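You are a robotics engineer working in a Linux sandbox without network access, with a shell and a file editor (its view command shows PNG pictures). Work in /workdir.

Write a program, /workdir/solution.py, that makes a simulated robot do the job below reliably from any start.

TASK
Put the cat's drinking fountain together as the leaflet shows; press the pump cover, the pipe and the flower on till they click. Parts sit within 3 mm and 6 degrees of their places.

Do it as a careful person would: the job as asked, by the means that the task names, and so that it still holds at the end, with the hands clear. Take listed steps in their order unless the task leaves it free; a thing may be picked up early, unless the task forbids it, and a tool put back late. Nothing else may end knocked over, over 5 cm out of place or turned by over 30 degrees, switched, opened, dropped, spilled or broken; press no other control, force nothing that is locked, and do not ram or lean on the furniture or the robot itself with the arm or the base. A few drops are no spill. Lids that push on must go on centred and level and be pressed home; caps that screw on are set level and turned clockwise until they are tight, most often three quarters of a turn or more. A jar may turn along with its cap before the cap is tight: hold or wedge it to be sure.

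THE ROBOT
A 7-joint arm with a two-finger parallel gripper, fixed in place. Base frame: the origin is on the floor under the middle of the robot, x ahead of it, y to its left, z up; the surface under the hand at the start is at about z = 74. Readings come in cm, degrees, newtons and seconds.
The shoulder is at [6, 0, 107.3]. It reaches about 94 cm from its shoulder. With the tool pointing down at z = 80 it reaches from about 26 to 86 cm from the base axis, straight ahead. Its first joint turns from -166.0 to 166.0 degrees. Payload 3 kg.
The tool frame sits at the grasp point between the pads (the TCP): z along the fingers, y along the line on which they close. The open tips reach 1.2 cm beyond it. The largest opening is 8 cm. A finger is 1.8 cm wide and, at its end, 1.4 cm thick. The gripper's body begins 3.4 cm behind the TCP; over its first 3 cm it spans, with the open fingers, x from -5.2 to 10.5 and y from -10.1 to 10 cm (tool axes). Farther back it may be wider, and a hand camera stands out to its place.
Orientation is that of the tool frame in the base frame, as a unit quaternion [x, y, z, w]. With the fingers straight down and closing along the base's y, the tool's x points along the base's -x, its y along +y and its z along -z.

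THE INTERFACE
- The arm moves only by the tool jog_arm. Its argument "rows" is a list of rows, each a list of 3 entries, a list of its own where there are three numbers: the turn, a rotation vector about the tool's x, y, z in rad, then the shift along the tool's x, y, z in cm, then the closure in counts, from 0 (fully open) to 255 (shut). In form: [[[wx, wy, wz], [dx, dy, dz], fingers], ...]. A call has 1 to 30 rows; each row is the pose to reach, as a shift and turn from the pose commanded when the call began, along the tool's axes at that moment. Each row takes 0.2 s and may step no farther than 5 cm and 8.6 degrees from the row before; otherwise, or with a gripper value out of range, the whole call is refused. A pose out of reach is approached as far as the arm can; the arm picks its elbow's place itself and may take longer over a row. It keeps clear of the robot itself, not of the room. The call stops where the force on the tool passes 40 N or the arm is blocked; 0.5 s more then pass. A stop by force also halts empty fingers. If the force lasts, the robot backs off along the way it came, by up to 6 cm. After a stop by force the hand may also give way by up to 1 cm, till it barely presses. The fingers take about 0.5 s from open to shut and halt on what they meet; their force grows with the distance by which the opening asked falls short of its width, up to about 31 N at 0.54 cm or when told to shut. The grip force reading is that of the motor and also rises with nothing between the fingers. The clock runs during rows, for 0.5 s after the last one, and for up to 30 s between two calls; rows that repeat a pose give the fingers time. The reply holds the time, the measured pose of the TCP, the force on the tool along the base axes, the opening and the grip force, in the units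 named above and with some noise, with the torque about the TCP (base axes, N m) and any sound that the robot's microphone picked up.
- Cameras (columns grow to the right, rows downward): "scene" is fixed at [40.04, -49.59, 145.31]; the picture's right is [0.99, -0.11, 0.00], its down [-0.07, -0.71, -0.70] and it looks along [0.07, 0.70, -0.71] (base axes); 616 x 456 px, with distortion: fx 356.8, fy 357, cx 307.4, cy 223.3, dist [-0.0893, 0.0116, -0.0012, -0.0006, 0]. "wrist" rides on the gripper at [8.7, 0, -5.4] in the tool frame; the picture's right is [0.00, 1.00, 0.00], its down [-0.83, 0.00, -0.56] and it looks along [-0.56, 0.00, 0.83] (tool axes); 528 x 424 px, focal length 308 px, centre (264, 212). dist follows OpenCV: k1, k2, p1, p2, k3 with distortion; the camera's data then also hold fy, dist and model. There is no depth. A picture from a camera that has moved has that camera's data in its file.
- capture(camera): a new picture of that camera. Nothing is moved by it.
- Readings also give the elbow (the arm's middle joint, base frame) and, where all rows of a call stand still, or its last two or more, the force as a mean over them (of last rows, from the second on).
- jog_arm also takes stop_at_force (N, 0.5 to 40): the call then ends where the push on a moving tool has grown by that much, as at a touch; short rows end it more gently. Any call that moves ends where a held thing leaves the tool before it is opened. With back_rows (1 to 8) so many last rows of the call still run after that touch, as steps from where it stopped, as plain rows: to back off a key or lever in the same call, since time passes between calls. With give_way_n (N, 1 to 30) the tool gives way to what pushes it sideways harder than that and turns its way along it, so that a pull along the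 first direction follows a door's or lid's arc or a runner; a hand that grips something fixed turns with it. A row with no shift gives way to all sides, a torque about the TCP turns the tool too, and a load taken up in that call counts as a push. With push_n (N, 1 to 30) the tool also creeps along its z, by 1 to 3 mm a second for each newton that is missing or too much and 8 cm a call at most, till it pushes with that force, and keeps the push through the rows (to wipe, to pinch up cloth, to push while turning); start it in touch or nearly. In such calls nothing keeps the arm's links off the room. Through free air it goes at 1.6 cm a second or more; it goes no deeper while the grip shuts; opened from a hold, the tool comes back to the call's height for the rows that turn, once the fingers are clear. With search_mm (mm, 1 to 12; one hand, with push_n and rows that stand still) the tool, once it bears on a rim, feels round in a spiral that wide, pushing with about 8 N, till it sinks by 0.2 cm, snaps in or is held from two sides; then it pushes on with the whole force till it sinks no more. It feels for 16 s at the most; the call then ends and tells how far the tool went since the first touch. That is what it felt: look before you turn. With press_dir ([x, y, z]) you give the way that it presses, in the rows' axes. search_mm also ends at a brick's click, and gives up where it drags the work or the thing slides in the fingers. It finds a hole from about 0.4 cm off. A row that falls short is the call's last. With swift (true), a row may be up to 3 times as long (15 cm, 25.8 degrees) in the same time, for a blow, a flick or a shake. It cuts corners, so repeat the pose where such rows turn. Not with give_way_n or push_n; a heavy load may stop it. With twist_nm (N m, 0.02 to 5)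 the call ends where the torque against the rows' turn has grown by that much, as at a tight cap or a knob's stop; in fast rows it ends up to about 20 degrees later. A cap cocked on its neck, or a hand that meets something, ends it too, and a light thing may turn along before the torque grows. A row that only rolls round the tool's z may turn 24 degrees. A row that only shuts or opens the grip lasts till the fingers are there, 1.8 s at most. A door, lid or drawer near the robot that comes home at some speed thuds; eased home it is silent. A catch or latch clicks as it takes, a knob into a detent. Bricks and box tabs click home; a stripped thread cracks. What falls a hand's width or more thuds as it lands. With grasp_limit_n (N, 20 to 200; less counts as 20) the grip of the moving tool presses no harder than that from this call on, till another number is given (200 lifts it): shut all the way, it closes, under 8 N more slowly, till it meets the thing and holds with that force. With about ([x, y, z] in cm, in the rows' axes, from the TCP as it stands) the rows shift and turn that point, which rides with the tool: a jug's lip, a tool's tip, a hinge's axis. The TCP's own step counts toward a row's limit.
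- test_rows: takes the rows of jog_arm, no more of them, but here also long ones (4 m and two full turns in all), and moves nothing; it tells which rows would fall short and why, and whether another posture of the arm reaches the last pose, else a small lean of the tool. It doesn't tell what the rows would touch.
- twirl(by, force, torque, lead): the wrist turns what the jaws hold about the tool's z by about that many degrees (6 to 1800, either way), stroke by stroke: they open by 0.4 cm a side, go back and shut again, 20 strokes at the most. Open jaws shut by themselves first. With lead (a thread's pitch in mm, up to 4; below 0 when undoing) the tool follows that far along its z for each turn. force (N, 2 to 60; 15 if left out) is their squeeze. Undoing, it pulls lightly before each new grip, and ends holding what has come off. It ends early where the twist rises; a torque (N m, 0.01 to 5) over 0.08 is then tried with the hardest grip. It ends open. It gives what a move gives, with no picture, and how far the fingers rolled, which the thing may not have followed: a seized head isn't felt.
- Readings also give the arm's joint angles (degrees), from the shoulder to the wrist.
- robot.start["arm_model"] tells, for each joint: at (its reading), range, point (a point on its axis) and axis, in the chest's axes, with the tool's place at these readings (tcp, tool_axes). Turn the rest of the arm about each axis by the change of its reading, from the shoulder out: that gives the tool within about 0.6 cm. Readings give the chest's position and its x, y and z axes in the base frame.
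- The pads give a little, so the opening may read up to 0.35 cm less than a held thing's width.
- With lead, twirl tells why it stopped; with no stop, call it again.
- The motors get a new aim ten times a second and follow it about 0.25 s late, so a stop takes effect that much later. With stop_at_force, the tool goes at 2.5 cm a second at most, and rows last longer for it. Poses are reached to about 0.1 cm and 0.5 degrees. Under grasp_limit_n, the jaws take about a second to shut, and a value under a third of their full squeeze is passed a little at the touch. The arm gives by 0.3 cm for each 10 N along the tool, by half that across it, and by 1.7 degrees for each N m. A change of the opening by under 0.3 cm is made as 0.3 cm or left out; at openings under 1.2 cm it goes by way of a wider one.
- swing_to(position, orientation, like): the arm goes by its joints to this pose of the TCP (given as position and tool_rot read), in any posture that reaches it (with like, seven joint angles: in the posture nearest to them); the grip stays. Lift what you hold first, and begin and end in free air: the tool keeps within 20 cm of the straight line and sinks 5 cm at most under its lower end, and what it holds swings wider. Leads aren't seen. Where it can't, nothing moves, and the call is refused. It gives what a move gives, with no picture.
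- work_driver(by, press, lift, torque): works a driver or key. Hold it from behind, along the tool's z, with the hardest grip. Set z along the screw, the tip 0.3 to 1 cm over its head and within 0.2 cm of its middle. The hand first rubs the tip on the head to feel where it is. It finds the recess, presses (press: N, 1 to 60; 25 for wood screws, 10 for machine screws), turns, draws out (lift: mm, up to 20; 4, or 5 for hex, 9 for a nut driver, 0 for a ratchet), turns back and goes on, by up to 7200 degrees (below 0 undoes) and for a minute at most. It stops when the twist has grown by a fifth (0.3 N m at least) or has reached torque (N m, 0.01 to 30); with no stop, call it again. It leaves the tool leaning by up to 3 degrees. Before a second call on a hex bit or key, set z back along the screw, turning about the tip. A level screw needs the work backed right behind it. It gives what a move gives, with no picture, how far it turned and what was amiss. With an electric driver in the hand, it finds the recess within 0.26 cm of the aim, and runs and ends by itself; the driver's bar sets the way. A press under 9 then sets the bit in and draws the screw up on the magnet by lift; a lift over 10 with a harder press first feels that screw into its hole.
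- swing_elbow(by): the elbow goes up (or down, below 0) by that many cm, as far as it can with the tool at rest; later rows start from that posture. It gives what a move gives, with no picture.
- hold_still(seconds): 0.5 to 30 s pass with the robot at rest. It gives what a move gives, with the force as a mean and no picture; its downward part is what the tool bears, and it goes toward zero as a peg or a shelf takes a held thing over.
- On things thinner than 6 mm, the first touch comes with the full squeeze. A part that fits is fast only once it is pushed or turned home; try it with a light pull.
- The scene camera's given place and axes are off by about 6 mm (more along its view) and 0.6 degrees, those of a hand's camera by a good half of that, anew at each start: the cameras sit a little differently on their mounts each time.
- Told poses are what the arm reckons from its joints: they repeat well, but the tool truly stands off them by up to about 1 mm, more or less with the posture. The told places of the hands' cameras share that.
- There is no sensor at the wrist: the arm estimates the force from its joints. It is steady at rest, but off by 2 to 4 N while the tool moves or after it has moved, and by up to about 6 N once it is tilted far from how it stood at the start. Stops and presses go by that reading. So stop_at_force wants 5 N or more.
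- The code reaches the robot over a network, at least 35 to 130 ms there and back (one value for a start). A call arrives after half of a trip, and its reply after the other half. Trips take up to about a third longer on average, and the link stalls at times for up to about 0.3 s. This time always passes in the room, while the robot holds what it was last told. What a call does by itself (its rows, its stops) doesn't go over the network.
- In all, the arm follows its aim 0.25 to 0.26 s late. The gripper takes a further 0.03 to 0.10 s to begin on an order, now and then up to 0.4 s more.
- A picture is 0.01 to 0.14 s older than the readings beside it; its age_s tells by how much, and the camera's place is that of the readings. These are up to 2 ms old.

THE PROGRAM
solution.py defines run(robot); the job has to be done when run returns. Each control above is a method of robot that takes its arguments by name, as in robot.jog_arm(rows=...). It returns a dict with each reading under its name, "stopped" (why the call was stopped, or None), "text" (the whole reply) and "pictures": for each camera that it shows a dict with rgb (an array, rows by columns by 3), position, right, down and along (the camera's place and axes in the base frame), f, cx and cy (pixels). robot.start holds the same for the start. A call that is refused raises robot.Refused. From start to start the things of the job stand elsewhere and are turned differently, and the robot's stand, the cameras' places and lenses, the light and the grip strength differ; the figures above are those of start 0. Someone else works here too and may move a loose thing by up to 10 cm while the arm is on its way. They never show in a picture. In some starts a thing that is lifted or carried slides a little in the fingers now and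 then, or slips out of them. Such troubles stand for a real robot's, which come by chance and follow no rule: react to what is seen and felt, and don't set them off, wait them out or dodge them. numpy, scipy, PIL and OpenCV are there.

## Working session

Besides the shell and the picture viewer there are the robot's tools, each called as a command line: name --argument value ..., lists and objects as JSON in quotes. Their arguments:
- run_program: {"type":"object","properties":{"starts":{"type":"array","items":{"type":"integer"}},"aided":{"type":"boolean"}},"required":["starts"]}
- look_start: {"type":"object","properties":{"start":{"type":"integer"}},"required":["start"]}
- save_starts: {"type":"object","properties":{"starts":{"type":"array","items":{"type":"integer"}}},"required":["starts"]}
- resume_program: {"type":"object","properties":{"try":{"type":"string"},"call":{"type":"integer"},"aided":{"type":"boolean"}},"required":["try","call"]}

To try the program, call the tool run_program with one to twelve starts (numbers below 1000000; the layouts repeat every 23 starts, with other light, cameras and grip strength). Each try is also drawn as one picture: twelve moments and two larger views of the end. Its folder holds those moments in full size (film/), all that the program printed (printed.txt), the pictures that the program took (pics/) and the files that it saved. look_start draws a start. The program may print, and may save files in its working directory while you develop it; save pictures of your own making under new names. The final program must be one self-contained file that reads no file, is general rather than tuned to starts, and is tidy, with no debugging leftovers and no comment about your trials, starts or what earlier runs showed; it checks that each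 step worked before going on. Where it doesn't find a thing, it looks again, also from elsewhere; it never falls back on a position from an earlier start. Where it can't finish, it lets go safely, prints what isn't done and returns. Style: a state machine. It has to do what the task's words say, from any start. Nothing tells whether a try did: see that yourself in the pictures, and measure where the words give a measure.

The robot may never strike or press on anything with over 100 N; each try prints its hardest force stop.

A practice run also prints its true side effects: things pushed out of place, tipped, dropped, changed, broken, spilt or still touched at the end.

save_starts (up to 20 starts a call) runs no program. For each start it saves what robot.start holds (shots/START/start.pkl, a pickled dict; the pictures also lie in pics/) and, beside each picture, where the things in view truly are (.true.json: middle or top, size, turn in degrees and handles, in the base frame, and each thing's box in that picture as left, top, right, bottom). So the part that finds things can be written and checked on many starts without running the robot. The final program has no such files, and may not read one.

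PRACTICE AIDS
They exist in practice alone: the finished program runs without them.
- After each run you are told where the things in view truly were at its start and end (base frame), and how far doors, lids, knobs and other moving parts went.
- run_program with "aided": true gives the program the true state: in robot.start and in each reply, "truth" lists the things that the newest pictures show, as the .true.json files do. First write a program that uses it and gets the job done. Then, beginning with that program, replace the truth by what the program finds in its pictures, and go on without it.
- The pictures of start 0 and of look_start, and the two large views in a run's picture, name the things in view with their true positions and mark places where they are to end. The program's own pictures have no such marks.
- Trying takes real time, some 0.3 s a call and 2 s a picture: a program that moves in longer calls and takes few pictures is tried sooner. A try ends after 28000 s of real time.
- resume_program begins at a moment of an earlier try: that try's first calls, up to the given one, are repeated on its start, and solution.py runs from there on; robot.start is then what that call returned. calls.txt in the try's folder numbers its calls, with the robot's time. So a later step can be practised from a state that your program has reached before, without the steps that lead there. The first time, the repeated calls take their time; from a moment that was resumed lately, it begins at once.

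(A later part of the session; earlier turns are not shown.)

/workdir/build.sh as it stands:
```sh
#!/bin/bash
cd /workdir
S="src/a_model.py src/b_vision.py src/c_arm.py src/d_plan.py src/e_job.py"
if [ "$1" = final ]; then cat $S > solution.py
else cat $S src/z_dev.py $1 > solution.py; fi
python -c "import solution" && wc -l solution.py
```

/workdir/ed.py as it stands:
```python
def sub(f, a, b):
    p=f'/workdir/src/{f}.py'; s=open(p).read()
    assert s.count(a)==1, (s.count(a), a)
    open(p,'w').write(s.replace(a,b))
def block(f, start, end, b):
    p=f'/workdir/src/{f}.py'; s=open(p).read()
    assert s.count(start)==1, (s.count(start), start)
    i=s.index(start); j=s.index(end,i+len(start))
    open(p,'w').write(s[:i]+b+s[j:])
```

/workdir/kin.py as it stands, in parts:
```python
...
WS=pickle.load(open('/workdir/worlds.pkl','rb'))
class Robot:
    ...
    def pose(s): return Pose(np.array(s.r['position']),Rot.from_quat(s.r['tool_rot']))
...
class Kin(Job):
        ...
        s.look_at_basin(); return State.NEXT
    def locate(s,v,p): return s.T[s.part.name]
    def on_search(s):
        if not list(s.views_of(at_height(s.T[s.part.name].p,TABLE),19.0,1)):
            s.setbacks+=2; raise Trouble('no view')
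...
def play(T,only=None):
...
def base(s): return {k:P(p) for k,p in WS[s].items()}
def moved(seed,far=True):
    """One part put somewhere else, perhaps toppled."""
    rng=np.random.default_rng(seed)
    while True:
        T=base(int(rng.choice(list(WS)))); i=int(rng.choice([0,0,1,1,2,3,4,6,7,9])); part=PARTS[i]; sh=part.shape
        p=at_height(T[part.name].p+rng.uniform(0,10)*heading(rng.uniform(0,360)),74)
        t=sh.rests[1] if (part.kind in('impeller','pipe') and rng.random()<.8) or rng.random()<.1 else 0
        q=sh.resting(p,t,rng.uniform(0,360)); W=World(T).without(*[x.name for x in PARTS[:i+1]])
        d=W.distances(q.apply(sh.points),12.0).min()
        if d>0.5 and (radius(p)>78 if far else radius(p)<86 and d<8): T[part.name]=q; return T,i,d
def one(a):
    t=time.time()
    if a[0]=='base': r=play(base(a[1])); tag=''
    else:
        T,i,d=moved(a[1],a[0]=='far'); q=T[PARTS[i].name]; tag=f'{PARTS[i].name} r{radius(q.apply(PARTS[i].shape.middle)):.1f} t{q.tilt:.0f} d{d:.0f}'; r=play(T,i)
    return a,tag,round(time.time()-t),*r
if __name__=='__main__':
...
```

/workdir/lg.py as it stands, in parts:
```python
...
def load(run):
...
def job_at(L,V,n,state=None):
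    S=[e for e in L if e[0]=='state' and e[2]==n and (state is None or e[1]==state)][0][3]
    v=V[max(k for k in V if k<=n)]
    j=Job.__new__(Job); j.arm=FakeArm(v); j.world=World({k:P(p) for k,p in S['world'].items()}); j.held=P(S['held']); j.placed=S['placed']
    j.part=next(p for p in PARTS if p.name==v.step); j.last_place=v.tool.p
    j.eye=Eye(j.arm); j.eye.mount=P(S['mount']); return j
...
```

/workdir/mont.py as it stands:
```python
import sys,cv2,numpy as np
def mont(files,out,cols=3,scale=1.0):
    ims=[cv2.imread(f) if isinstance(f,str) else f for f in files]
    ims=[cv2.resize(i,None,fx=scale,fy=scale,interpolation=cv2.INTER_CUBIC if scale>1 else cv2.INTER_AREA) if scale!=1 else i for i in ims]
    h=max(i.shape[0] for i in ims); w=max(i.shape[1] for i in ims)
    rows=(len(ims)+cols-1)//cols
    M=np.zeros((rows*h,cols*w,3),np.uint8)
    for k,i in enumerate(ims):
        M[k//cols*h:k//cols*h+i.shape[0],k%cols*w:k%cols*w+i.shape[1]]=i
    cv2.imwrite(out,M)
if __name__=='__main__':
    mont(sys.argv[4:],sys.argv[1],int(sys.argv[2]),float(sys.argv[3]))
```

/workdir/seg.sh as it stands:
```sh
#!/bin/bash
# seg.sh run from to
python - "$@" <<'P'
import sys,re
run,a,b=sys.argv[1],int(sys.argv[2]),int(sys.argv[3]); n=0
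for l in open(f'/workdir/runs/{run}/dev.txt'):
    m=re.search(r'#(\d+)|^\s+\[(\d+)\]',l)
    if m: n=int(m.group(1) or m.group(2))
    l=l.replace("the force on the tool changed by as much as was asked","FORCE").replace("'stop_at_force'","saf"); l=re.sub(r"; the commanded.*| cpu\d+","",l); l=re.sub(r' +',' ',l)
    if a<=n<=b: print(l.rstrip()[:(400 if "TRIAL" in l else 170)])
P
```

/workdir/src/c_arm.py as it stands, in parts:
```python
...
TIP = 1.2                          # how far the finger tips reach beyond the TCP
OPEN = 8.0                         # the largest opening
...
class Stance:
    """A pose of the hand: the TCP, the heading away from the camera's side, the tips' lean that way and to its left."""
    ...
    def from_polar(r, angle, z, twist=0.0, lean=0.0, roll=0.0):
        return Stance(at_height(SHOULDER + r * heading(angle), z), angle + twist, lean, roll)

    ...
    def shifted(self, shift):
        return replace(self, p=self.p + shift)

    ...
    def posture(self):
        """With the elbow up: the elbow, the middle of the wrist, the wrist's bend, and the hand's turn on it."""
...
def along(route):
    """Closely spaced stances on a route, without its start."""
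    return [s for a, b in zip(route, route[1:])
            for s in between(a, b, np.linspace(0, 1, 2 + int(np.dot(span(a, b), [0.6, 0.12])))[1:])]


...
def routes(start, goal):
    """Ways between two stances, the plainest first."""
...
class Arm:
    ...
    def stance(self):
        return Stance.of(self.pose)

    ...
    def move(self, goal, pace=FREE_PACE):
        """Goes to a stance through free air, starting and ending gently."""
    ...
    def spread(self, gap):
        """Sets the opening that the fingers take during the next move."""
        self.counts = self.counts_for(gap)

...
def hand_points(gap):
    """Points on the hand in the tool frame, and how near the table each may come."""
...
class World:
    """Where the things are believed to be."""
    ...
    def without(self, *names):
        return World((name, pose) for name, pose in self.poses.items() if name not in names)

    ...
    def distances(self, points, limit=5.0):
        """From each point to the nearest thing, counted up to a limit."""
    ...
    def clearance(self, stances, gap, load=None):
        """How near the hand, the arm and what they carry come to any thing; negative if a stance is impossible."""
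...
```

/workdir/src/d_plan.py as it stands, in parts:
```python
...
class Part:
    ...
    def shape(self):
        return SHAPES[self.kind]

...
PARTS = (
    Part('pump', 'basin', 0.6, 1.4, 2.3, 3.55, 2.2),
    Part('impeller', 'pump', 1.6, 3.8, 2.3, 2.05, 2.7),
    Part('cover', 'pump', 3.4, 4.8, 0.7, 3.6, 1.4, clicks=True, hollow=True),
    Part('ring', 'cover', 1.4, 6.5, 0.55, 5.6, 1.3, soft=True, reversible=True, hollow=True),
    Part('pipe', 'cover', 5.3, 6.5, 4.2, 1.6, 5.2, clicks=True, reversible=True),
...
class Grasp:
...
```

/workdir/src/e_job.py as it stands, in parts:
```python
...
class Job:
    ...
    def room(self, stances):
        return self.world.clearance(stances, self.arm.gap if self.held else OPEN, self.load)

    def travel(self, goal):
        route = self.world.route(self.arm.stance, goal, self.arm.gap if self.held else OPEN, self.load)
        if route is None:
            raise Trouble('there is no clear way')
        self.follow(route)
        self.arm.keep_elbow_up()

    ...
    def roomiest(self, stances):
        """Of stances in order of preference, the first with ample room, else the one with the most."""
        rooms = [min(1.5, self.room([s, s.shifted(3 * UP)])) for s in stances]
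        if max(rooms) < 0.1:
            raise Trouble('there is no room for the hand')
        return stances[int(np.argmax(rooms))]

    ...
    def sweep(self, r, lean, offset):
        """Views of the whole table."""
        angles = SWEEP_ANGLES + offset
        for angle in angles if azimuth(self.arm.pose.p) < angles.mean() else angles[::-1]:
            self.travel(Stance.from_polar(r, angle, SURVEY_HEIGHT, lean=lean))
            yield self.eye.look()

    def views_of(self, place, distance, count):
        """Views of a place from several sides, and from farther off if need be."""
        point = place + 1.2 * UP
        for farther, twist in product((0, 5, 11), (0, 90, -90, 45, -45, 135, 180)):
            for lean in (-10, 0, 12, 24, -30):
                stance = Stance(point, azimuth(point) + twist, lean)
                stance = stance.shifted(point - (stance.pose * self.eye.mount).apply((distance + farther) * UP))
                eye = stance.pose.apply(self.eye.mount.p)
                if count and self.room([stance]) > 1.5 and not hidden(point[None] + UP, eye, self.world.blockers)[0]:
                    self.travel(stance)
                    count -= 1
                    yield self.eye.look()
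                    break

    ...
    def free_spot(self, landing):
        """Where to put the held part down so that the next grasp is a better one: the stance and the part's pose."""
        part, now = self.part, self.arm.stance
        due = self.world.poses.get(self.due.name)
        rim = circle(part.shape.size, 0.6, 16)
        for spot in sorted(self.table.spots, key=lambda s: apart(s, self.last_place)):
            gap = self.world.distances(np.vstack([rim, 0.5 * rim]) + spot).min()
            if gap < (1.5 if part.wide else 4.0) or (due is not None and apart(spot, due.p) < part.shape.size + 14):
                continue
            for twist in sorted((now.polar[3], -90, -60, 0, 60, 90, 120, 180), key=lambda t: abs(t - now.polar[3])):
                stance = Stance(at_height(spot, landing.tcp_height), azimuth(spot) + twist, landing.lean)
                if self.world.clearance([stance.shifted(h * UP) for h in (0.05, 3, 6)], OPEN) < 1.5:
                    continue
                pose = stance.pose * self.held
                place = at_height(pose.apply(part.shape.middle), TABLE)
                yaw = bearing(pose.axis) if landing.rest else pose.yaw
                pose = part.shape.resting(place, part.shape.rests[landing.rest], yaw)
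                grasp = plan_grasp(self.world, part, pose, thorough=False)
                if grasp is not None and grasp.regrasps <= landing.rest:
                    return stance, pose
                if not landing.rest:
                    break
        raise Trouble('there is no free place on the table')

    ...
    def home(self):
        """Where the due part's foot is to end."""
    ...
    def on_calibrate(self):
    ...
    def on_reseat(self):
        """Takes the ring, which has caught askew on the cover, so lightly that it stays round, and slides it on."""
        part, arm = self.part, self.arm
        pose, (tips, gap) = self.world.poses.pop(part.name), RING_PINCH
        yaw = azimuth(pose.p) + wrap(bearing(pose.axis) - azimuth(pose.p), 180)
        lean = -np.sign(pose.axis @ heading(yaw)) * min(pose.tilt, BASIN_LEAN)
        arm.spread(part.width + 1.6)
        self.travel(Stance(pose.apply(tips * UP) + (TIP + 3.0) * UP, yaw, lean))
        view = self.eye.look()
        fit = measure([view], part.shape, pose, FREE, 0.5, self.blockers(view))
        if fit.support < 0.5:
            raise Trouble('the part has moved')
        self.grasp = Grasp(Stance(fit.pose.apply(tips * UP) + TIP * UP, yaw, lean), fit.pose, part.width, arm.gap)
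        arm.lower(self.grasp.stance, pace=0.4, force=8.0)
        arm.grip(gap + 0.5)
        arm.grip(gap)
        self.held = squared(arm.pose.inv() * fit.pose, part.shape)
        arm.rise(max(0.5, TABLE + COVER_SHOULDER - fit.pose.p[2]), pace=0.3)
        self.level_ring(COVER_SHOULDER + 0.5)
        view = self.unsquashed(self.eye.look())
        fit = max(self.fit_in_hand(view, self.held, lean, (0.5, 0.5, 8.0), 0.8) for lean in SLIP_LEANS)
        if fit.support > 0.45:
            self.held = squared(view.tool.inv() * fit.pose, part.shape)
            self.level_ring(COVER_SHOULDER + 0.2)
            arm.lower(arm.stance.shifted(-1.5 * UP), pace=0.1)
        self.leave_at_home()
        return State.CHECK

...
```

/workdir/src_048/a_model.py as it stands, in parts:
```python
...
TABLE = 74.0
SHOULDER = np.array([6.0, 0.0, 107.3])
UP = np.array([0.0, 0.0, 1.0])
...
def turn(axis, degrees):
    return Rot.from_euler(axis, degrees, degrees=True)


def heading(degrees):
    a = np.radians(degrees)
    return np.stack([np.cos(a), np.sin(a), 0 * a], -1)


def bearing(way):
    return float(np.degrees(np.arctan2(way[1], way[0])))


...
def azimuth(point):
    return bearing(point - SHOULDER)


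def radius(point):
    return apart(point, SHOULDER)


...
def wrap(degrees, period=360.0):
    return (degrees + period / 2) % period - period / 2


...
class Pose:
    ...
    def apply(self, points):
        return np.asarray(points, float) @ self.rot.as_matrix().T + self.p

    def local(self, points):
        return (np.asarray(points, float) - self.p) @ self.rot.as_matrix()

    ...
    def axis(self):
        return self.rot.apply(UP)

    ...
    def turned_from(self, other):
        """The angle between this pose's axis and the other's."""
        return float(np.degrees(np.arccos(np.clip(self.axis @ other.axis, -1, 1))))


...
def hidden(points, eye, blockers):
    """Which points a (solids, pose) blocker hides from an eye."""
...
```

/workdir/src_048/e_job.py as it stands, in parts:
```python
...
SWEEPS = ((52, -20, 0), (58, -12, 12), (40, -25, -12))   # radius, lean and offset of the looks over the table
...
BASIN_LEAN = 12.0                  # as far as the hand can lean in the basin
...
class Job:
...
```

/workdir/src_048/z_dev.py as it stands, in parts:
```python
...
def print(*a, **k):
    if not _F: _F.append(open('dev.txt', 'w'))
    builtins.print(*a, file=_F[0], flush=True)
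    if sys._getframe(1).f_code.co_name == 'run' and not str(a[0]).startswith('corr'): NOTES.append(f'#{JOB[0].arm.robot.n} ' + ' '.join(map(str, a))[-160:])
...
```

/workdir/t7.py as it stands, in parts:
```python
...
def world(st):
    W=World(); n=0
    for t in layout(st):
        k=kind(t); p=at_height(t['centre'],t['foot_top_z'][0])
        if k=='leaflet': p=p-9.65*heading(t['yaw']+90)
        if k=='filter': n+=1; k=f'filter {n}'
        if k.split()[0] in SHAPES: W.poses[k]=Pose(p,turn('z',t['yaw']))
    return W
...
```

```bash
cd /workdir && python - <<'E'
s=open('kin.py').read()
s=s.replace("def locate(s,v,p): return s.T[s.part.name]","""def locate(s,v,p):
        t=s.T[s.part.name]; m=s.part.shape.middle
        return p if s.part.reversible and np.linalg.norm(p.apply(m)-t.apply(m))<0.3 and p.turned_from(t)>175 else t""")
open('kin.py','w').write(s)
E
cat > t40.py <<'E'
from lg import *
for z in (75.5,76.2,77.0):
  for gap in (0,8):
    res=[]
    pts,fl=hand_points(float(gap))
    for tw,lean,roll in product(range(-95,190,10),(-62,-56,-50,-43,-32,14,20,25,28,34),(0,-6,6,-12,12,-25,25)):
        st=Stance(np.array([96.,0,z]),tw,lean,roll)
        tips=st.pose.apply([[x,s*(gap/2+y),TIP] for x in(-.9,.9) for y in (0,1.4) for s in(-1,1)])
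        side=tips[0::2] if tips[0::2,0].mean()>tips[1::2,0].mean() else tips[1::2]
        if gap==0: side=tips
        t=side[side[:,2]<side[:,2].min()+.1].mean(0)
        for r in np.arange(95,86,-.5):
            s=st.shifted(np.array([6+r,0,z])-t)
            if np.any(s.pose.apply(pts)[:,2]<TABLE+fl): break
            if s.reachable: res.append((r,tw,lean,roll,round(s.posture[2]))); break
    print(z,gap,[tuple(map(float,x)) for x in sorted(res)[::-1][:5]])
E
python t40.py
```

```text
75.5 0 [(89.0, 185.0, -50.0, 6.0, 1.0), (89.0, 185.0, -50.0, 0.0, 2.0), (89.0, 175.0, -50.0, 0.0, 2.0), (89.0, 175.0, -50.0, -6.0, 1.0), (89.0, 175.0, -50.0, -12.0, 0.0)]
75.5 8 [(91.0, 145.0, -56.0, 6.0, 8.0), (90.5, 155.0, -50.0, 6.0, 8.0), (90.5, 155.0, -56.0, 12.0, 5.0), (90.5, 145.0, -50.0, 6.0, 15.0), (90.5, 145.0, -50.0, 0.0, 12.0)]
76.2 0 [(89.0, 185.0, -43.0, 25.0, 7.0), (89.0, 185.0, -43.0, 12.0, 10.0), (89.0, 185.0, -43.0, 6.0, 11.0), (89.0, 185.0, -50.0, 6.0, 1.0), (89.0, 185.0, -50.0, 0.0, 1.0)]
76.2 8 [(91.0, 155.0, -56.0, 12.0, 5.0), (91.0, 145.0, -56.0, 6.0, 8.0), (91.0, 145.0, -56.0, 0.0, 6.0), (90.5, 155.0, -43.0, -12.0, 10.0), (90.5, 155.0, -50.0, 12.0, 12.0)]
77.0 0 [(89.5, 185.0, -50.0, 6.0, 2.0), (89.5, 185.0, -50.0, 0.0, 3.0), (89.5, 185.0, -56.0, 6.0, -5.0), (89.5, 175.0, -50.0, 0.0, 3.0), (89.5, 175.0, -50.0, -6.0, 2.0)]
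77.0 8 [(91.0, 155.0, -50.0, 6.0, 10.0), (91.0, 155.0, -50.0, 0.0, 7.0), (91.0, 155.0, -56.0, 12.0, 6.0), (91.0, 145.0, -43.0, -12.0, 13.0), (91.0, 145.0, -50.0, 6.0, 16.0)]
```

```bash
cd /workdir && python - <<'E'
s=open('kin.py').read()
s=s.replace("(radius(p)>78 if far","(78<radius(p)<90.3 if far")
s=s.replace("def one(a):",'''def synth(seed):
    """A whole layout: the robot stands elsewhere, the small parts and the leaflet are jittered."""
    rng=np.random.default_rng(seed)
    while True:
        T=base(int(rng.choice(list(WS)))); a=T['leaflet'].yaw
        d=rng.uniform(-12,12)*heading(a)+rng.uniform(-8,8)*heading(a+90); T={k:p.shifted(d) for k,p in T.items()}
        T['leaflet']=Pose(T['leaflet'].p+rng.uniform(-4,4,3)*[1,1,0],turn('z',a+rng.uniform(-6,6)))
        for p in PARTS:
            if not p.wide and p.kind!='pipe': T[p.name]=T[p.name].shifted(rng.uniform(-5,5,3)*[1,1,0])
        T['tray']=Pose(T['tray'].p,turn('z',rng.uniform(0,360))); W=World(T)
        if 42<radius(T['basin'].p)<73 and -T['leaflet'].local(T['basin'].p)[1]>12 and all(30<radius(T[p.name].p)<89.5 and W.without(p.name,*['stand']*(p.kind=='pipe')).distances(T[p.name].apply(p.shape.points)).min()>(1.5 if p.wide else GAP) for p in PARTS): return T
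GAP=2.0
def one(a):''')
s=s.replace("    else:\n        T,i,d=moved","    elif a[0]=='synth': r=play(synth(a[1])); tag=''\n    else:\n        T,i,d=moved")
open('kin.py','w').write(s)
E
cat > t41.py <<'E'
from kin import *
for s in WS:
    W=World(base(s)); o=[]
    for p in PARTS:
        for n in ('basin','leaflet','stand'):
            if p.kind=='pipe' and n=='stand': continue
            d=World({n:W.poses[n]}).distances(W.poses[p.name].apply(p.shape.points),8.).min()
            if d<(5 if n=='leaflet' else 3.5) and not p.wide: o.append(f'{p.name}-{n} {d:.1f}')
    print(s,o)
E
python t41.py; export OMP_NUM_THREADS=1 OPENBLAS_NUM_THREADS=1; timeout 560 python kin.py synth "range(100)"
```

```text
0 []
1 []
2 ['impeller-leaflet 3.3', 'cover-leaflet 3.9']
3 ['impeller-leaflet 2.8']
4 ['flower-leaflet 3.6']
5 ['ring-leaflet 3.4']
6 ['flower-leaflet 4.6']
7 ['cover-leaflet 5.0']
8 []
9 ['ring-leaflet 4.9']
10 []
11 ['cover-leaflet 3.5']
12 ['ring-stand 3.3']
13 []
14 []
15 []
72  37 False ['filter 2: the hand cannot get at the part'] [] 0
74  59 False ['filter 2: the hand cannot get at the part'] [] 0
```

```bash
cd /workdir && cat > t42.py <<'E'
from kin import *
for a in sys.argv[1:]:
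    mode,seed,*n=a.split(':')
    if mode=='synth': T=synth(int(seed)); i=int(n[0])
    else: T,i,_=moved(int(seed),mode=='far')
    p=PARTS[i]; q=T[p.name]; print(a,p.name,'r %.1f tilt %.0f'%(radius(q.p),q.tilt),'leaflet frame',T['leaflet'].local(q.p)[:2].round(1),'robot',T['leaflet'].local(SHOULDER)[:2].round(),{n:round(d,1) for n in T if n not in [x.name for x in PARTS[:i+1]] and (d:=float(World({n:T[n]}).distances(q.apply(p.shape.points),12.).min()))<12})
E
export OMP_NUM_THREADS=1 OPENBLAS_NUM_THREADS=1; python t42.py synth:72:7 synth:74:7; timeout 550 python kin.py near "range(160)"
```

```text
synth:72:7 filter 2 r 87.9 tilt 0 leaflet frame [21.8 13.9] robot [  1. -72.] {'leaflet': 5.6}
synth:74:7 filter 2 r 88.1 tilt 0 leaflet frame [28.5 11.1] robot [  8. -74.] {'leaflet': 9.1}
26 impeller r37.5 t80 d6 7 False ['impeller: there is no clear way'] ['grasp impeller [ 39 -12   8   0]', 'grasp impeller [ 48 -12 -43   0]'] 2
71 impeller r80.0 t80 d4 111 False ['impeller: the hand cannot get at the part'] [] 0
158 of 160
```

```bash
cd /workdir && export OMP_NUM_THREADS=1 OPENBLAS_NUM_THREADS=1; python t42.py near:26 near:71; cat > t43.py <<'E'
from kin import *
r0=World.route; seen=[]
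def r(s,a,b,gap,load=None):
    x=r0(s,a,b,gap,load)
    if x is None and sys._getframe(1).f_code.co_name=='travel' and len(seen)<2:
        seen.append(1); sys.stderr.write(f'{a.polar} {b.polar} {load is not None} {s.clearance([a],gap,load)} {s.clearance([b],gap,load)} {[round(s.clearance(along(q),gap,load),1) for q in routes(a,b)]}\n')
    return x
World.route=r
for a in sys.argv[1:]:
    m,s=a.split(':'); print(one((m,int(s))))
E
python t43.py near:26;  timeout 500 python kin.py far "range(100,200)"
```

```text
near:26 impeller r 36.0 tilt 80 leaflet frame [ -9.2 -37.4] robot [-17. -72.] {'basin': 6.1}
near:71 impeller r 78.5 tilt 80 leaflet frame [-22.6   6. ] robot [  9. -66.] {'dish': 10.7, 'leaflet': 3.9, 'stand': 10.1}
(('near', 26), 'impeller r37.5 t80 d6', 8, False, ['impeller: there is no clear way'], ['grasp impeller [ 39 -12   8   0]', 'grasp impeller [ 48 -12 -43   0]'])
172 filter 2 r87.3 t0 d8 61 False ['filter 2: the hand cannot get at the part'] [] 0
186 filter 2 r79.2 t0 d1 126 False ['filter 2: the hand cannot get at the part'] [] 0
98 of 100[ 48.7   19.18  77.9  -12.28 -43.     0.  ] [ 48.7   19.18  80.11 -60.    35.     0.  ] True 3.4194293234213604 5.0 [-1.0, -1.0, -1.0, -1.0, -1.0, -1.0, -1.0, -1.0, -1.0, -1.0, -1.0, -1.0, -1.0, -1.0, -1.0, -1.0, -1.0, -1.0, -1.0, -1.0, -1.0, -1.0, -1.0, -1.0, -1.0, -1.0, -1.0, -1.0, -1.0, -1.0, -1.0, -1.0, -1.0, -1.0, -1.0, -1.0, -1.0, -1.0, -1.0, -1.0, -1.0, -1.0, -1.0, -1.0, -1.0, -1.0, -1.0, -1.0, -1.0, -1.0, -1.0, -1.0, -1.0, -1.0, -1.0, -1.0, -1.0, -1.0]
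[ 48.7   19.18  77.9  -12.28 -43.     0.  ] [ 48.7   19.18  80.11 -60.    35.     0.  ] True 3.4194293234213746 5.0 [-1.0, -1.0, -1.0, -1.0, -1.0, -1.0, -1.0, -1.0, -1.0, -1.0, -1.0, -1.0, -1.0, -1.0, -1.0, -1.0, -1.0, -1.0, -1.0, -1.0, -1.0, -1.0, -1.0, -1.0, -1.0, -1.0, -1.0, -1.0, -1.0, -1.0, -1.0, -1.0, -1.0, -1.0, -1.0, -1.0, -1.0, -1.0, -1.0, -1.0, -1.0, -1.0, -1.0, -1.0, -1.0, -1.0, -1.0, -1.0, -1.0, -1.0, -1.0, -1.0, -1.0, -1.0, -1.0, -1.0, -1.0, -1.0]
```

```bash
cd /workdir && python - <<'E'
from ed import *
sub('e_job',"""    def travel(self, goal):
        route = self.world.route(self.arm.stance, goal, self.arm.gap if self.held else OPEN, self.load)
""","""    def route_to(self, goal):
        return self.world.route(self.arm.stance, goal, self.arm.gap if self.held else OPEN, self.load)

    def travel(self, goal):
        route = self.route_to(goal)
""")
sub('e_job',"""                if self.world.clearance([stance.shifted(h * UP) for h in (0.05, 3, 6)], OPEN) < 1.5:
                    continue
""","""                room = self.world.clearance([stance.shifted(h * UP) for h in (0.05, 3, 6)], OPEN)
                if room < 1.5 or self.route_to(stance.shifted(3.0 * UP)) is None:
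                    continue
""")
sub('e_job',"""                if count and self.room([stance]) > 1.5 and not hidden(point[None] + UP, eye, self.world.blockers)[0]:
""","""                in_view = not hidden(point[None] + UP, eye, self.world.blockers)[0]
                if count and in_view and self.room([stance]) > 1.5 and self.route_to(stance):
""")
E
export OMP_NUM_THREADS=1 OPENBLAS_NUM_THREADS=1; python t43.py near:26; timeout 200 python kin.py base "range(16)"; ./build.sh
```

```text
(('near', 26), 'impeller r37.5 t80 d6', 5, True, [], ['grasp impeller [ 39 -12   8   0]', 'grasp impeller [ 48 -12 -43   0]'])
16 of 16
2178 solution.py
```

run_program --starts '[35,36,37,38]' --aided true

```text
start 35: the program ran to its end; ended at 665 s after 406 calls; force stops 0; side effects: none; picture: runs/049_start35/film.png
truly, at the start (base frame, cm): fountain basin middle [50.0, 45.1, 77.9], turned -44.0 degrees; fountain pump middle [49.8, 64.0, 75.6], turned -50.0 degrees; pump impeller middle [14.5, 79.8, 75.6], turned 151.0 degrees; foam ring middle [10.1, 67.2, 75.1], turned 62.0 degrees; filter tray middle [64.7, 30.9, 75.0], turned 26.0 degrees; carbon filter middle [69.6, 12.9, 74.7], turned 16.0 degrees; carbon filter middle [86.4, 36.9, 74.7], turned 15.0 degrees; drinking dish middle [30.3, 55.6, 75.4], turned -38.0 degrees; pump cover middle [37.2, 35.9, 75.5], turned 104.0 degrees; riser pipe middle [22.9, 77.1, 77.7], turned -30.0 degrees; flower spout middle [44.5, 23.9, 75.2], turned 80.0 degrees
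truly, at the end (base frame, cm): fountain basin middle [50.0, 45.2, 77.9], turned -44.0 degrees; drinking dish middle [49.9, 45.2, 82.6], turned -58.0 degrees; flower spout middle [49.9, 45.2, 85.5], turned 94.0 degrees; leaflet middle [64.8, 71.4, 87.3], turned -48.0 degrees
#39 pump: the part left the fingers | #315 filter 2: the part left the fingers | #406 The fountain is assembled.

start 36: the program ran to its end; ended at 340 s after 179 calls; force stops 0; side effects: none; picture: runs/049_start36/film.png
truly, at the start (base frame, cm): fountain basin middle [46.4, -13.8, 77.9], turned -160.0 degrees; fountain pump middle [50.4, 24.3, 75.6], turned 29.0 degrees; pump impeller middle [71.2, 37.0, 75.6], turned 164.0 degrees; foam ring middle [44.0, 8.9, 75.1], turned -119.0 degrees; filter tray middle [54.3, -37.3, 75.0], turned -97.0 degrees; carbon filter middle [50.3, -54.3, 74.7], turned -2.0 degrees; carbon filter middle [68.3, -42.7, 74.7], turned -9.0 degrees; drinking dish middle [61.1, 8.2, 75.4], turned -89.0 degrees; pump cover middle [67.9, -22.5, 75.5], turned 155.0 degrees; riser pipe middle [84.3, 20.6, 77.7], turned -80.0 degrees; flower spout middle [57.3, -55.9, 75.2], turned 109.0 degrees
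truly, at the end (base frame, cm): fountain basin middle [46.4, -13.8, 77.9], turned -160.0 degrees; foam ring middle [46.4, -13.7, 79.3], turned -141.0 degrees; filter tray middle [54.3, -37.3, 75.0], turned -97.0 degrees; carbon filter middle [50.3, -54.3, 74.7], turned -2.0 degrees; carbon filter middle [68.3, -42.7, 74.7], turned -9.0 degrees; drinking dish middle [61.1, 8.2, 75.4], turned -89.0 degrees; pump cover middle [46.4, -13.9, 79.0], turned 160.0 degrees; riser pipe middle [84.3, 20.6, 77.7], turned -80.0 degrees; flower spout middle [57.3, -55.9, 75.2], turned 109.0 degrees; leaflet middle [90.7, -18.3, 87.3], turned -106.0 degrees
#147 ring: the part is not in its place | #150 ring: there is no clear way | #154 ring: there is no clear way | #158 ring: there is no clear way | #162 ring: there is no clear way | #166 ring: there is no clear way | #170 ring: there is no clear way | #174 ring: there is no clear way | #178 ring: there is no clear way | #179 Not done: ring, pipe, tray, filter 1, filter 2, dish, flower

start 37: the program ran to its end; ended at 538 s after 348 calls; force stops 0; side effects: none; picture: runs/049_start37/film.png
truly, at the start (base frame, cm): fountain basin middle [59.3, -8.5, 77.9], turned -86.0 degrees; fountain pump middle [49.4, 30.4, 75.6], turned -95.0 degrees; pump impeller middle [76.7, 14.5, 75.6], turned 132.0 degrees; foam ring middle [65.1, 39.9, 75.1], turned -123.0 degrees; filter tray middle [44.7, -41.5, 75.0], turned 82.0 degrees; carbon filter middle [64.7, -38.1, 74.7], turned -123.0 degrees; carbon filter middle [68.5, -50.8, 74.7], turned -5.0 degrees; drinking dish middle [55.5, 14.5, 75.4], turned -91.0 degrees; pump cover middle [43.4, -4.2, 75.5], turned 66.0 degrees; riser pipe middle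 [78.6, 29.8, 77.7], turned -54.0 degrees; flower spout middle [64.6, -27.2, 75.2], turned 130.0 degrees
truly, at the end (base frame, cm): fountain basin middle [59.3, -8.5, 77.9], turned -86.0 degrees; drinking dish middle [59.5, -8.4, 82.6], turned -116.0 degrees; flower spout middle [59.4, -8.4, 85.5], turned 152.0 degrees; leaflet middle [84.3, -13.3, 87.3], turned -86.0 degrees
#190 tray: the part is no longer between the fingers | #348 The fountain is assembled.

start 38: the program ran to its end; ended at 735 s after 431 calls; force stops 0; side effects: none; picture: runs/049_start38/film.png
truly, at the start (base frame, cm): fountain basin middle [64.3, 37.3, 77.9], turned -44.0 degrees; fountain pump middle [56.8, 73.2, 75.6], turned -129.0 degrees; pump impeller middle [35.6, 30.5, 75.6], turned 150.0 degrees; foam ring middle [41.3, 79.7, 75.1], turned -120.0 degrees; filter tray middle [76.2, 18.0, 75.0], turned 21.0 degrees; carbon filter middle [92.5, -4.8, 74.7], turned 134.0 degrees; carbon filter middle [81.9, -0.1, 74.7], turned 105.0 degrees; drinking dish middle [26.4, 43.0, 75.4], turned -48.0 degrees; pump cover middle [49.1, 22.4, 75.5], turned -83.0 degrees; riser pipe middle [49.3, 67.0, 77.7], turned -45.0 degrees; flower spout middle [55.8, 11.7, 75.2], turned 114.0 degrees
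truly, at the end (base frame, cm): fountain basin middle [64.4, 37.3, 77.9], turned -44.0 degrees; drinking dish middle [64.4, 37.4, 82.6], turned -80.0 degrees; flower spout middle [64.4, 37.4, 85.5], turned 134.0 degrees; leaflet middle [87.0, 53.3, 87.3], turned -54.0 degrees; drying stand middle [46.7, 64.5, 75.1], turned -135.0 degrees
#268 tray: the part is no longer between the fingers | #431 The fountain is assembled.
```

```bash
cd /workdir && ./seg.sh 049_start36 125 154; ./seg.sh 049_start35 296 345; cat > t44.py <<'E'
from lg import *
L,V=load('049_start36'); j=job_at(L,V,150,'on_reseat'); pose=j.world.poses.pop('ring'); tips=1.3
yaw = azimuth(pose.p) + wrap(bearing(pose.axis) - azimuth(pose.p), 180)
lean = -np.sign(pose.axis @ heading(yaw)) * min(pose.tilt, BASIN_LEAN)
s=Stance(pose.apply(tips * UP) + (TIP + 3.0) * UP, yaw, lean); print(s.polar,s.reachable,s.posture,j.room([s]))
E
python t44.py
```

```text
 #125 t213 {saf: 6.0} [46.49, -13.8, 81.09] F[0.1, -0.3, 1.5] gap 2.52 28.2 []
 [130] slide_on ring sup 0.77 d [ 0.24 -0.05 0.03] tilt 0.2 tool [-0.25 -0.02 1.78] err [ 0.06 -0.2 0.03] ttilt 0
 #131 t221 {} [46.3, -13.74, 81.12] F[0.9, -0.6, 1.4] gap 4.22 2.0 ['stopped in row 3: the held thing left the tool
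 [136] slide_on ring sup 0.76 d [-0.02 0.01 0.03] tilt 0.6 tool [-0.23 -0.03 1.77] err [-0.01 -0.13 0.03] ttilt 1
on_check ring #145 t237
 [147] basin_shift basin sup 0.95 d [-0.03 0. 0. ] tilt 0.0 tool [ 3.5 -0.01 14.05] err [ 0.08 -0.11 0. ] ttilt 0
 [147] at_home ring sup 0.46 d [0.43 0.3 0.43] tilt 0.0 tool [ 3.21 0.47 12.23] err [ 0.51 0.16 -2.37] ttilt 14
ring: the part is not in its place
on_recover ring #147 t239
on_approach ring #148 t240
on_search ring #148 t240
 [150] basin_shift basin sup 0.93 d [ 0.01 -0.01 0. ] tilt 0.0 tool [ 3.52 -0.02 13.99] err [ 0.09 -0.11 0. ] ttilt 0
 [150] at_home ring sup 0.43 d [0.4 0.26 0.51] tilt 0.0 tool [ 3.25 0.42 12.08] err [ 0.49 0.11 -2.29] ttilt 14
on_approach ring #150 t242
on_reseat ring #150 t242
ring: there is no clear way
on_recover ring #150 t242
on_approach ring #152 t253
on_search ring #152 t253
 [154] basin_shift basin sup 0.93 d [-0.01 0.02 -0. ] tilt 0.0 tool [ 3.5 0.07 14.01] err [ 0.08 -0.09 -0. ] ttilt 0
 [154] at_home ring sup 0.48 d [0.45 0.32 0.43] tilt 0.0 tool [ 3.2 0.58 12.18] err [ 0.53 0.19 -2.37] ttilt 14
on_approach ring #154 t255
on_reseat ring #154 t255
ring: there is no clear way
on_recover ring #154 t255
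 #299 t502 {saf: 6.0} [52.4, 49.04, 82.03] F[0.1, -2.5, 3.7] gap 4.23 29.1 ["stopped in row 16: FORCE
on_check filter 1 #301 t505
 [303] basin_shift basin sup 0.69 d [ 0.01 -0.01 -0. ] tilt 0.0 tool [ 3.59 -0.07 16.46] err [-0.03 -0.07 -0. ] ttilt 0
 [303] at_home filter sup 0.73 d [0.06 0.02 0. ] tilt 0.0 tool [ 3.53 4.56 10.49] err [-0.01 -0.05 0.05] ttilt 0
on_next filter 1 #303 t510
on_approach filter 2 #303 t510
 [306] on_find filter sup 0.94 d [-0.13 0.03 0. ] tilt 0.0 tool [ 0.13 0.03 12.03] err [ 0.01 -0.06 0.05] ttilt 0
on_grasp filter 2 #306 t515 grasp [64.9 11.42 76.05 -0.05 0. 0. ] n0
 #308 t520 {saf: 8.0} [69.59, 12.83, 76.02] F[-0.1, 0.2, 3.1] gap 5.98 0.2 []
 [310] on_grasp filter sup 0.95 d [-0.06 -0.03 0.02] tilt 0.0 tool [ 0. -0.01 1.96] err [-0.04 -0.09 0.07] ttilt 0
 [313] fit_in_hand filter sup 0.94 d [ 0.05 0.01 -0.12] tilt 0.4 tool [-0.05 -0. 2.08] err [ 0.03 -0.04 0.03] ttilt 0
on_carry filter 2 #313 t524
 #315 t528 {} [63.8, 19.76, 80.87] F[0.5, -2.5, 1.8] gap 0.0 22.8 ['stopped in row 7: the held thing left the tool
filter 2: the part left the fingers
on_recover filter 2 #315 t528
on_approach filter 2 #316 t530
on_search filter 2 #316 t530
 [318] recognise filter sup 0.82 d [-0.02 0.04 0. ] tilt 0.0 tool [-10.05 -3.71 20.54] err [ 0.02 -0.09 0.05] ttilt 0
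 [320] on_find filter sup 0.93 d [-0.04 0.02 0. ] tilt 0.0 tool [-2.31 0.1 11.59] err [-0.02 -0.07 0.05] ttilt 0
on_approach filter 2 #320 t534
 [322] on_find filter sup 0.93 d [0.01 0.01 0. ] tilt 0.0 tool [-0.03 0.04 12.08] err [-0.02 -0.05 0.05] ttilt 0
on_grasp filter 2 #322 t536 grasp [62.79 15.56 76.05 -0.01 0. 0. ] n0
 #324 t541 {saf: 8.0} [66.51, 16.92, 76.06] F[-1.2, -1.7, 2.9] gap 5.98 0.0 []
 [328] on_grasp filter sup 0.94 d [-0.04 -0.02 0.03] tilt 0.0 tool [ 0.05 -0.02 2.06] err [-0.05 -0.07 0.08] ttilt 0
 [331] fit_in_hand filter sup 0.93 d [ 0.04 -0.01 -0.01] tilt 0.7 tool [ 0.01 -0.02 2.07] err [-0.02 0. 0.03] ttilt 0
on_carry filter 2 #331 t548
 [336] fit_in_hand filter sup 0.87 d [ 0.03 0.02 -0.02] tilt 0.9 tool [-0.01 -0.02 2.09] err [ 0.06 0.02 -0.01] ttilt 0
 [336] basin_shift basin sup 0.80 d [ 0.02 -0.04 -0. ] tilt 0.0 tool [-4.53 -0.12 11.94] err [-0.01 -0.11 0. ] ttilt 0
on_insert filter 2 #336 t557
 #338 t560 {saf: 8.0} [47.49, 41.21, 84.55] F[-1.1, -2.2, 1.2] gap 4.2 29.1 []
 [339] fit_in_hand filter sup 0.89 d [ 0.02 -0. 0. ] tilt 0.9 tool [-0. -0.02 2.09] err [ 0.04 -0. -0. ] ttilt 0
 #343 t568 {saf: 6.0} [47.58, 41.2, 82.09] F[-0.6, -2.7, 2.3] gap 4.2 29.0 ["stopped in row 15: FORCE
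on_check filter 2 #345 t571
[ 42.78 -18.8   83.7  -81.31  12.     0.  ] False (array([ 18.1 ,  -4.02, 137.37]), array([ 38.57, -10.83, 104.54]), np.float64(19.449951262436944), -111.76228373561914) -1.0
```

```bash
cd /workdir && python - <<'E'
from ed import *
sub('e_job',"""        yaw = azimuth(pose.p) + wrap(bearing(pose.axis) - azimuth(pose.p), 180)
        lean = -np.sign(pose.axis @ heading(yaw)) * min(pose.tilt, BASIN_LEAN)
        arm.spread(part.width + 1.6)
        self.travel(Stance(pose.apply(tips * UP) + (TIP + 3.0) * UP, yaw, lean))
""","""        twist = 25 + wrap(bearing(pose.axis) - azimuth(pose.p) - 25, 180)
        yaws = azimuth(pose.p) + np.array([twist, twist - 180, 0.7 * twist, 0])
        leans = np.clip(-np.degrees(np.arctan2(heading(yaws) @ pose.axis, pose.axis[2])), -BASIN_LEAN, BASIN_LEAN)
        over = self.roomiest([Stance(pose.apply(tips * UP) + (TIP + 3.0) * UP, *turns) for turns in zip(yaws, leans)])
        arm.spread(part.width + 1.6)
        self.travel(over)
""")
sub('e_job',"Grasp(Stance(fit.pose.apply(tips * UP) + TIP * UP, yaw, lean), fit.pose","Grasp(replace(over, p=fit.pose.apply(tips * UP) + TIP * UP), fit.pose")
E
cat > t45.py <<'E'
from kin import *
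import collections
class Done(Exception): pass
def stop(*a,**k): raise Done()
def t(seed):
    T=synth(seed) if seed>15 else base(seed); out=[]; j=Kin(T); rng=np.random.default_rng(seed); j.world=World(T); j.arm.move(Stance.from_polar(52,rng.choice([-50,72]),106,lean=-20))
    def attempt(n,f):
        try: f()
        except Done: pass
        except Trouble as e: out.append(f'{n}: {e}')
    j.eye.calibrate=stop; attempt('cal',lambda:Job.on_calibrate(j))
    for sw in SWEEPS: attempt('sweep',lambda:list(j.sweep(*sw)))
    for p in PARTS[:3]: j.world.poses[p.name]=Pose(j.home()); j.placed.append(p.name)
    j.part=j.due
    for a in range(0,360,20):
        j.eye.look=lambda:None; attempt('over',j.look_at_basin); j.eye.look=stop
        j.world.poses['ring']=Pose(j.home()+3*UP,Rot.from_euler('ZY',[a+rng.uniform(0,20),15],degrees=True)); ax=j.world.poses['ring'].axis
        attempt('reseat',j.on_reseat); s=j.arm.stance
        if abs(wrap(s.yaw-bearing(ax),180))>2: out.append('skew')
        if j.world.without('pump','cover','impeller').clearance([s.shifted(-3*UP)],7.2)<0.2: out.append('tight')
    return seed,round(radius(T['basin'].p)),dict(collections.Counter(out))
from multiprocessing import Pool
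with Pool(2) as p: print([r for r in p.map(t,range(120)) if r[2]])
E
export OMP_NUM_THREADS=1 OPENBLAS_NUM_THREADS=1; timeout 500 python t45.py
```

```text
[(13, 43, {'tight': 4, 'skew': 1}), (16, 45, {'tight': 4}), (23, 44, {'tight': 2, 'skew': 1}), (25, 49, {'tight': 1}), (27, 44, {'tight': 2}), (30, 49, {'tight': 2}), (34, 51, {'tight': 1}), (37, 49, {'tight': 2}), (41, 46, {'tight': 3}), (43, 48, {'tight': 1}), (44, 49, {'tight': 1}), (53, 43, {'tight': 3}), (57, 45, {'tight': 3}), (60, 47, {'tight': 1}), (63, 49, {'tight': 2}), (64, 46, {'tight': 3}), (71, 45, {'tight': 3, 'skew': 1}), (73, 45, {'tight': 5}), (75, 46, {'tight': 4}), (76, 47, {'tight': 2}), (79, 43, {'tight': 3, 'skew': 1}), (83, 49, {'tight': 2}), (87, 48, {'tight': 1}), (89, 47, {'tight': 2}), (90, 47, {'tight': 3}), (96, 50, {'tight': 1}), (98, 45, {'tight': 2}), (104, 50, {'tight': 3}), (108, 43, {'tight': 3, 'skew': 1}), (113, 46, {'tight': 2}), (116, 46, {'tight': 4}), (117, 46, {'tight': 4})]
```

```bash
cd /workdir && ./build.sh
```

```text
2180 solution.py
```

run_program --starts '[36,59,82,58,60,61]' --aided true

```text
start 36: the program ran to its end; ended at 589 s after 370 calls; force stops 0; side effects: none; picture: runs/050_start36/film.png
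truly, at the start (base frame, cm): fountain basin middle [46.4, -13.8, 77.9], turned -160.0 degrees; fountain pump middle [50.4, 24.3, 75.6], turned 29.0 degrees; pump impeller middle [71.2, 37.0, 75.6], turned 164.0 degrees; foam ring middle [44.0, 8.9, 75.1], turned -119.0 degrees; filter tray middle [54.3, -37.3, 75.0], turned -97.0 degrees; carbon filter middle [50.3, -54.3, 74.7], turned -2.0 degrees; carbon filter middle [68.3, -42.7, 74.7], turned -9.0 degrees; drinking dish middle [61.1, 8.2, 75.4], turned -89.0 degrees; pump cover middle [67.9, -22.5, 75.5], turned 155.0 degrees; riser pipe middle [84.3, 20.6, 77.7], turned -80.0 degrees; flower spout middle [57.3, -55.9, 75.2], turned 109.0 degrees
truly, at the end (base frame, cm): fountain basin middle [46.4, -13.8, 77.9], turned -160.0 degrees; drinking dish middle [46.3, -13.9, 82.6], turned -109.0 degrees; flower spout middle [46.4, -13.9, 85.5], turned 139.0 degrees; leaflet middle [90.7, -18.3, 87.3], turned -106.0 degrees
#154 ring: the part is not in its place | #370 The fountain is assembled.

start 59: the program ran to its end; ended at 577 s after 353 calls; force stops 0; side effects: none; picture: runs/050_start59/film.png
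truly, at the start (base frame, cm): fountain basin middle [46.4, -13.8, 77.9], turned -160.0 degrees; fountain pump middle [50.4, 24.3, 75.6], turned 29.0 degrees; pump impeller middle [71.2, 37.0, 75.6], turned 164.0 degrees; foam ring middle [44.0, 8.9, 75.1], turned -119.0 degrees; filter tray middle [54.2, -37.3, 75.0], turned -97.0 degrees; carbon filter middle [50.3, -54.3, 74.7], turned -2.0 degrees; carbon filter middle [68.2, -42.7, 74.7], turned -9.0 degrees; drinking dish middle [61.1, 8.2, 75.4], turned -89.0 degrees; pump cover middle [67.9, -22.5, 75.5], turned 155.0 degrees; riser pipe middle [84.3, 20.5, 77.7], turned -80.0 degrees; flower spout middle [57.3, -55.9, 75.2], turned 109.0 degrees
truly, at the end (base frame, cm): fountain basin middle [46.4, -13.8, 77.9], turned -160.0 degrees; drinking dish middle [46.5, -13.8, 82.6], turned -109.0 degrees; flower spout middle [46.5, -13.8, 85.5], turned 151.0 degrees; leaflet middle [90.7, -18.3, 87.3], turned -106.0 degrees
#38 pump: the part left the fingers | #353 The fountain is assembled.

start 82: the program ran to its end; ended at 591 s after 366 calls; force stops 0; side effects: none; picture: runs/050_start82/film.png
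truly, at the start (base frame, cm): fountain basin middle [46.4, -13.8, 77.9], turned -160.0 degrees; fountain pump middle [50.4, 24.3, 75.6], turned 29.0 degrees; pump impeller middle [71.2, 37.0, 75.6], turned 164.0 degrees; foam ring middle [44.0, 8.9, 75.1], turned -119.0 degrees; filter tray middle [54.2, -37.3, 75.0], turned -97.0 degrees; carbon filter middle [50.3, -54.3, 74.7], turned -2.0 degrees; carbon filter middle [68.2, -42.7, 74.7], turned -9.0 degrees; drinking dish middle [61.1, 8.2, 75.4], turned -89.0 degrees; pump cover middle [67.9, -22.5, 75.5], turned 155.0 degrees; riser pipe middle [84.3, 20.5, 77.7], turned -80.0 degrees; flower spout middle [57.3, -55.9, 75.2], turned 109.0 degrees
truly, at the end (base frame, cm): fountain basin middle [46.3, -13.9, 77.9], turned -161.0 degrees; drinking dish middle [46.3, -13.8, 82.6], turned -105.0 degrees; flower spout middle [46.3, -13.8, 85.5], turned 146.0 degrees; leaflet middle [90.7, -18.3, 87.3], turned -106.0 degrees
#141 ring: the part is not in its place | #305 dish: the part is no longer between the fingers | #366 The fountain is assembled.

start 58: the program ran to its end; ended at 659 s after 393 calls; force stops 0; side effects: none; picture: runs/050_start58/film.png
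truly, at the start (base frame, cm): fountain basin middle [50.0, 45.1, 77.9], turned -44.0 degrees; fountain pump middle [49.8, 63.9, 75.6], turned -50.0 degrees; pump impeller middle [14.5, 79.8, 75.6], turned 151.0 degrees; foam ring middle [10.1, 67.2, 75.1], turned 62.0 degrees; filter tray middle [64.7, 30.9, 75.0], turned 26.0 degrees; carbon filter middle [69.6, 12.8, 74.7], turned 16.0 degrees; carbon filter middle [86.4, 36.9, 74.7], turned 15.0 degrees; drinking dish middle [30.3, 55.6, 75.4], turned -38.0 degrees; pump cover middle [37.2, 35.9, 75.5], turned 104.0 degrees; riser pipe middle [22.9, 77.0, 77.7], turned -30.0 degrees; flower spout middle [44.5, 23.8, 75.2], turned 80.0 degrees
truly, at the end (base frame, cm): fountain basin middle [50.0, 45.2, 77.9], turned -44.0 degrees; drinking dish middle [50.1, 45.2, 82.6], turned -59.0 degrees; flower spout middle [50.1, 45.2, 85.5], turned 93.0 degrees; leaflet middle [64.8, 71.3, 87.3], turned -48.0 degrees
#168 ring: the part is not in its place | #253 filter 1: there is no clear way | #393 The fountain is assembled.

start 60: the program ran to its end; ended at 580 s after 364 calls; force stops 0; side effects: none; picture: runs/050_start60/film.png
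truly, at the start (base frame, cm): fountain basin middle [59.3, -8.5, 77.9], turned -86.0 degrees; fountain pump middle [49.4, 30.4, 75.6], turned -95.0 degrees; pump impeller middle [76.7, 14.5, 75.6], turned 132.0 degrees; foam ring middle [65.1, 39.9, 75.1], turned -123.0 degrees; filter tray middle [44.7, -41.5, 75.0], turned 82.0 degrees; carbon filter middle [64.7, -38.1, 74.7], turned -123.0 degrees; carbon filter middle [68.5, -50.8, 74.7], turned -5.0 degrees; drinking dish middle [55.5, 14.5, 75.4], turned -91.0 degrees; pump cover middle [43.4, -4.2, 75.5], turned 66.0 degrees; riser pipe middle [78.6, 29.8, 77.7], turned -54.0 degrees; flower spout middle [64.6, -27.2, 75.2], turned 130.0 degrees
truly, at the end (base frame, cm): fountain basin middle [59.3, -8.5, 77.9], turned -86.0 degrees; drinking dish middle [59.4, -8.4, 82.6], turned -111.0 degrees; flower spout middle [59.4, -8.4, 85.5], turned 156.0 degrees; leaflet middle [84.3, -13.3, 87.3], turned -86.0 degrees
#322 flower: the part has slid in the fingers | #364 The fountain is assembled.

start 61: the program ran to its end; ended at 838 s after 513 calls; force stops 0; side effects: none; picture: runs/050_start61/film.png
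truly, at the start (base frame, cm): fountain basin middle [64.3, 37.3, 77.9], turned -44.0 degrees; fountain pump middle [56.8, 73.2, 75.6], turned -129.0 degrees; pump impeller middle [35.6, 30.5, 75.6], turned 150.0 degrees; foam ring middle [41.3, 79.7, 75.1], turned -120.0 degrees; filter tray middle [76.2, 18.0, 75.0], turned 21.0 degrees; carbon filter middle [92.5, -4.8, 74.7], turned 134.0 degrees; carbon filter middle [81.9, -0.1, 74.7], turned 105.0 degrees; drinking dish middle [26.4, 43.0, 75.4], turned -48.0 degrees; pump cover middle [49.1, 22.4, 75.5], turned -83.0 degrees; riser pipe middle [49.3, 67.0, 77.7], turned -45.0 degrees; flower spout middle [55.8, 11.7, 75.2], turned 114.0 degrees
truly, at the end (base frame, cm): fountain basin middle [64.3, 37.4, 77.9], turned -44.0 degrees; drinking dish middle [64.3, 37.4, 82.6], turned -79.0 degrees; flower spout middle [64.3, 37.4, 85.5], turned 143.0 degrees; leaflet middle [87.0, 53.3, 87.3], turned -54.0 degrees; drying stand middle [46.8, 64.5, 75.1], turned -135.0 degrees
#222 ring: the part is not in its place | #257 pipe: the part has slid in the fingers | #366 filter 1: the part left the fingers | #384 filter 1: the part left the fingers | #397 filter 1: the part is no longer between the fingers | #513 The fountain is assembled.
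```

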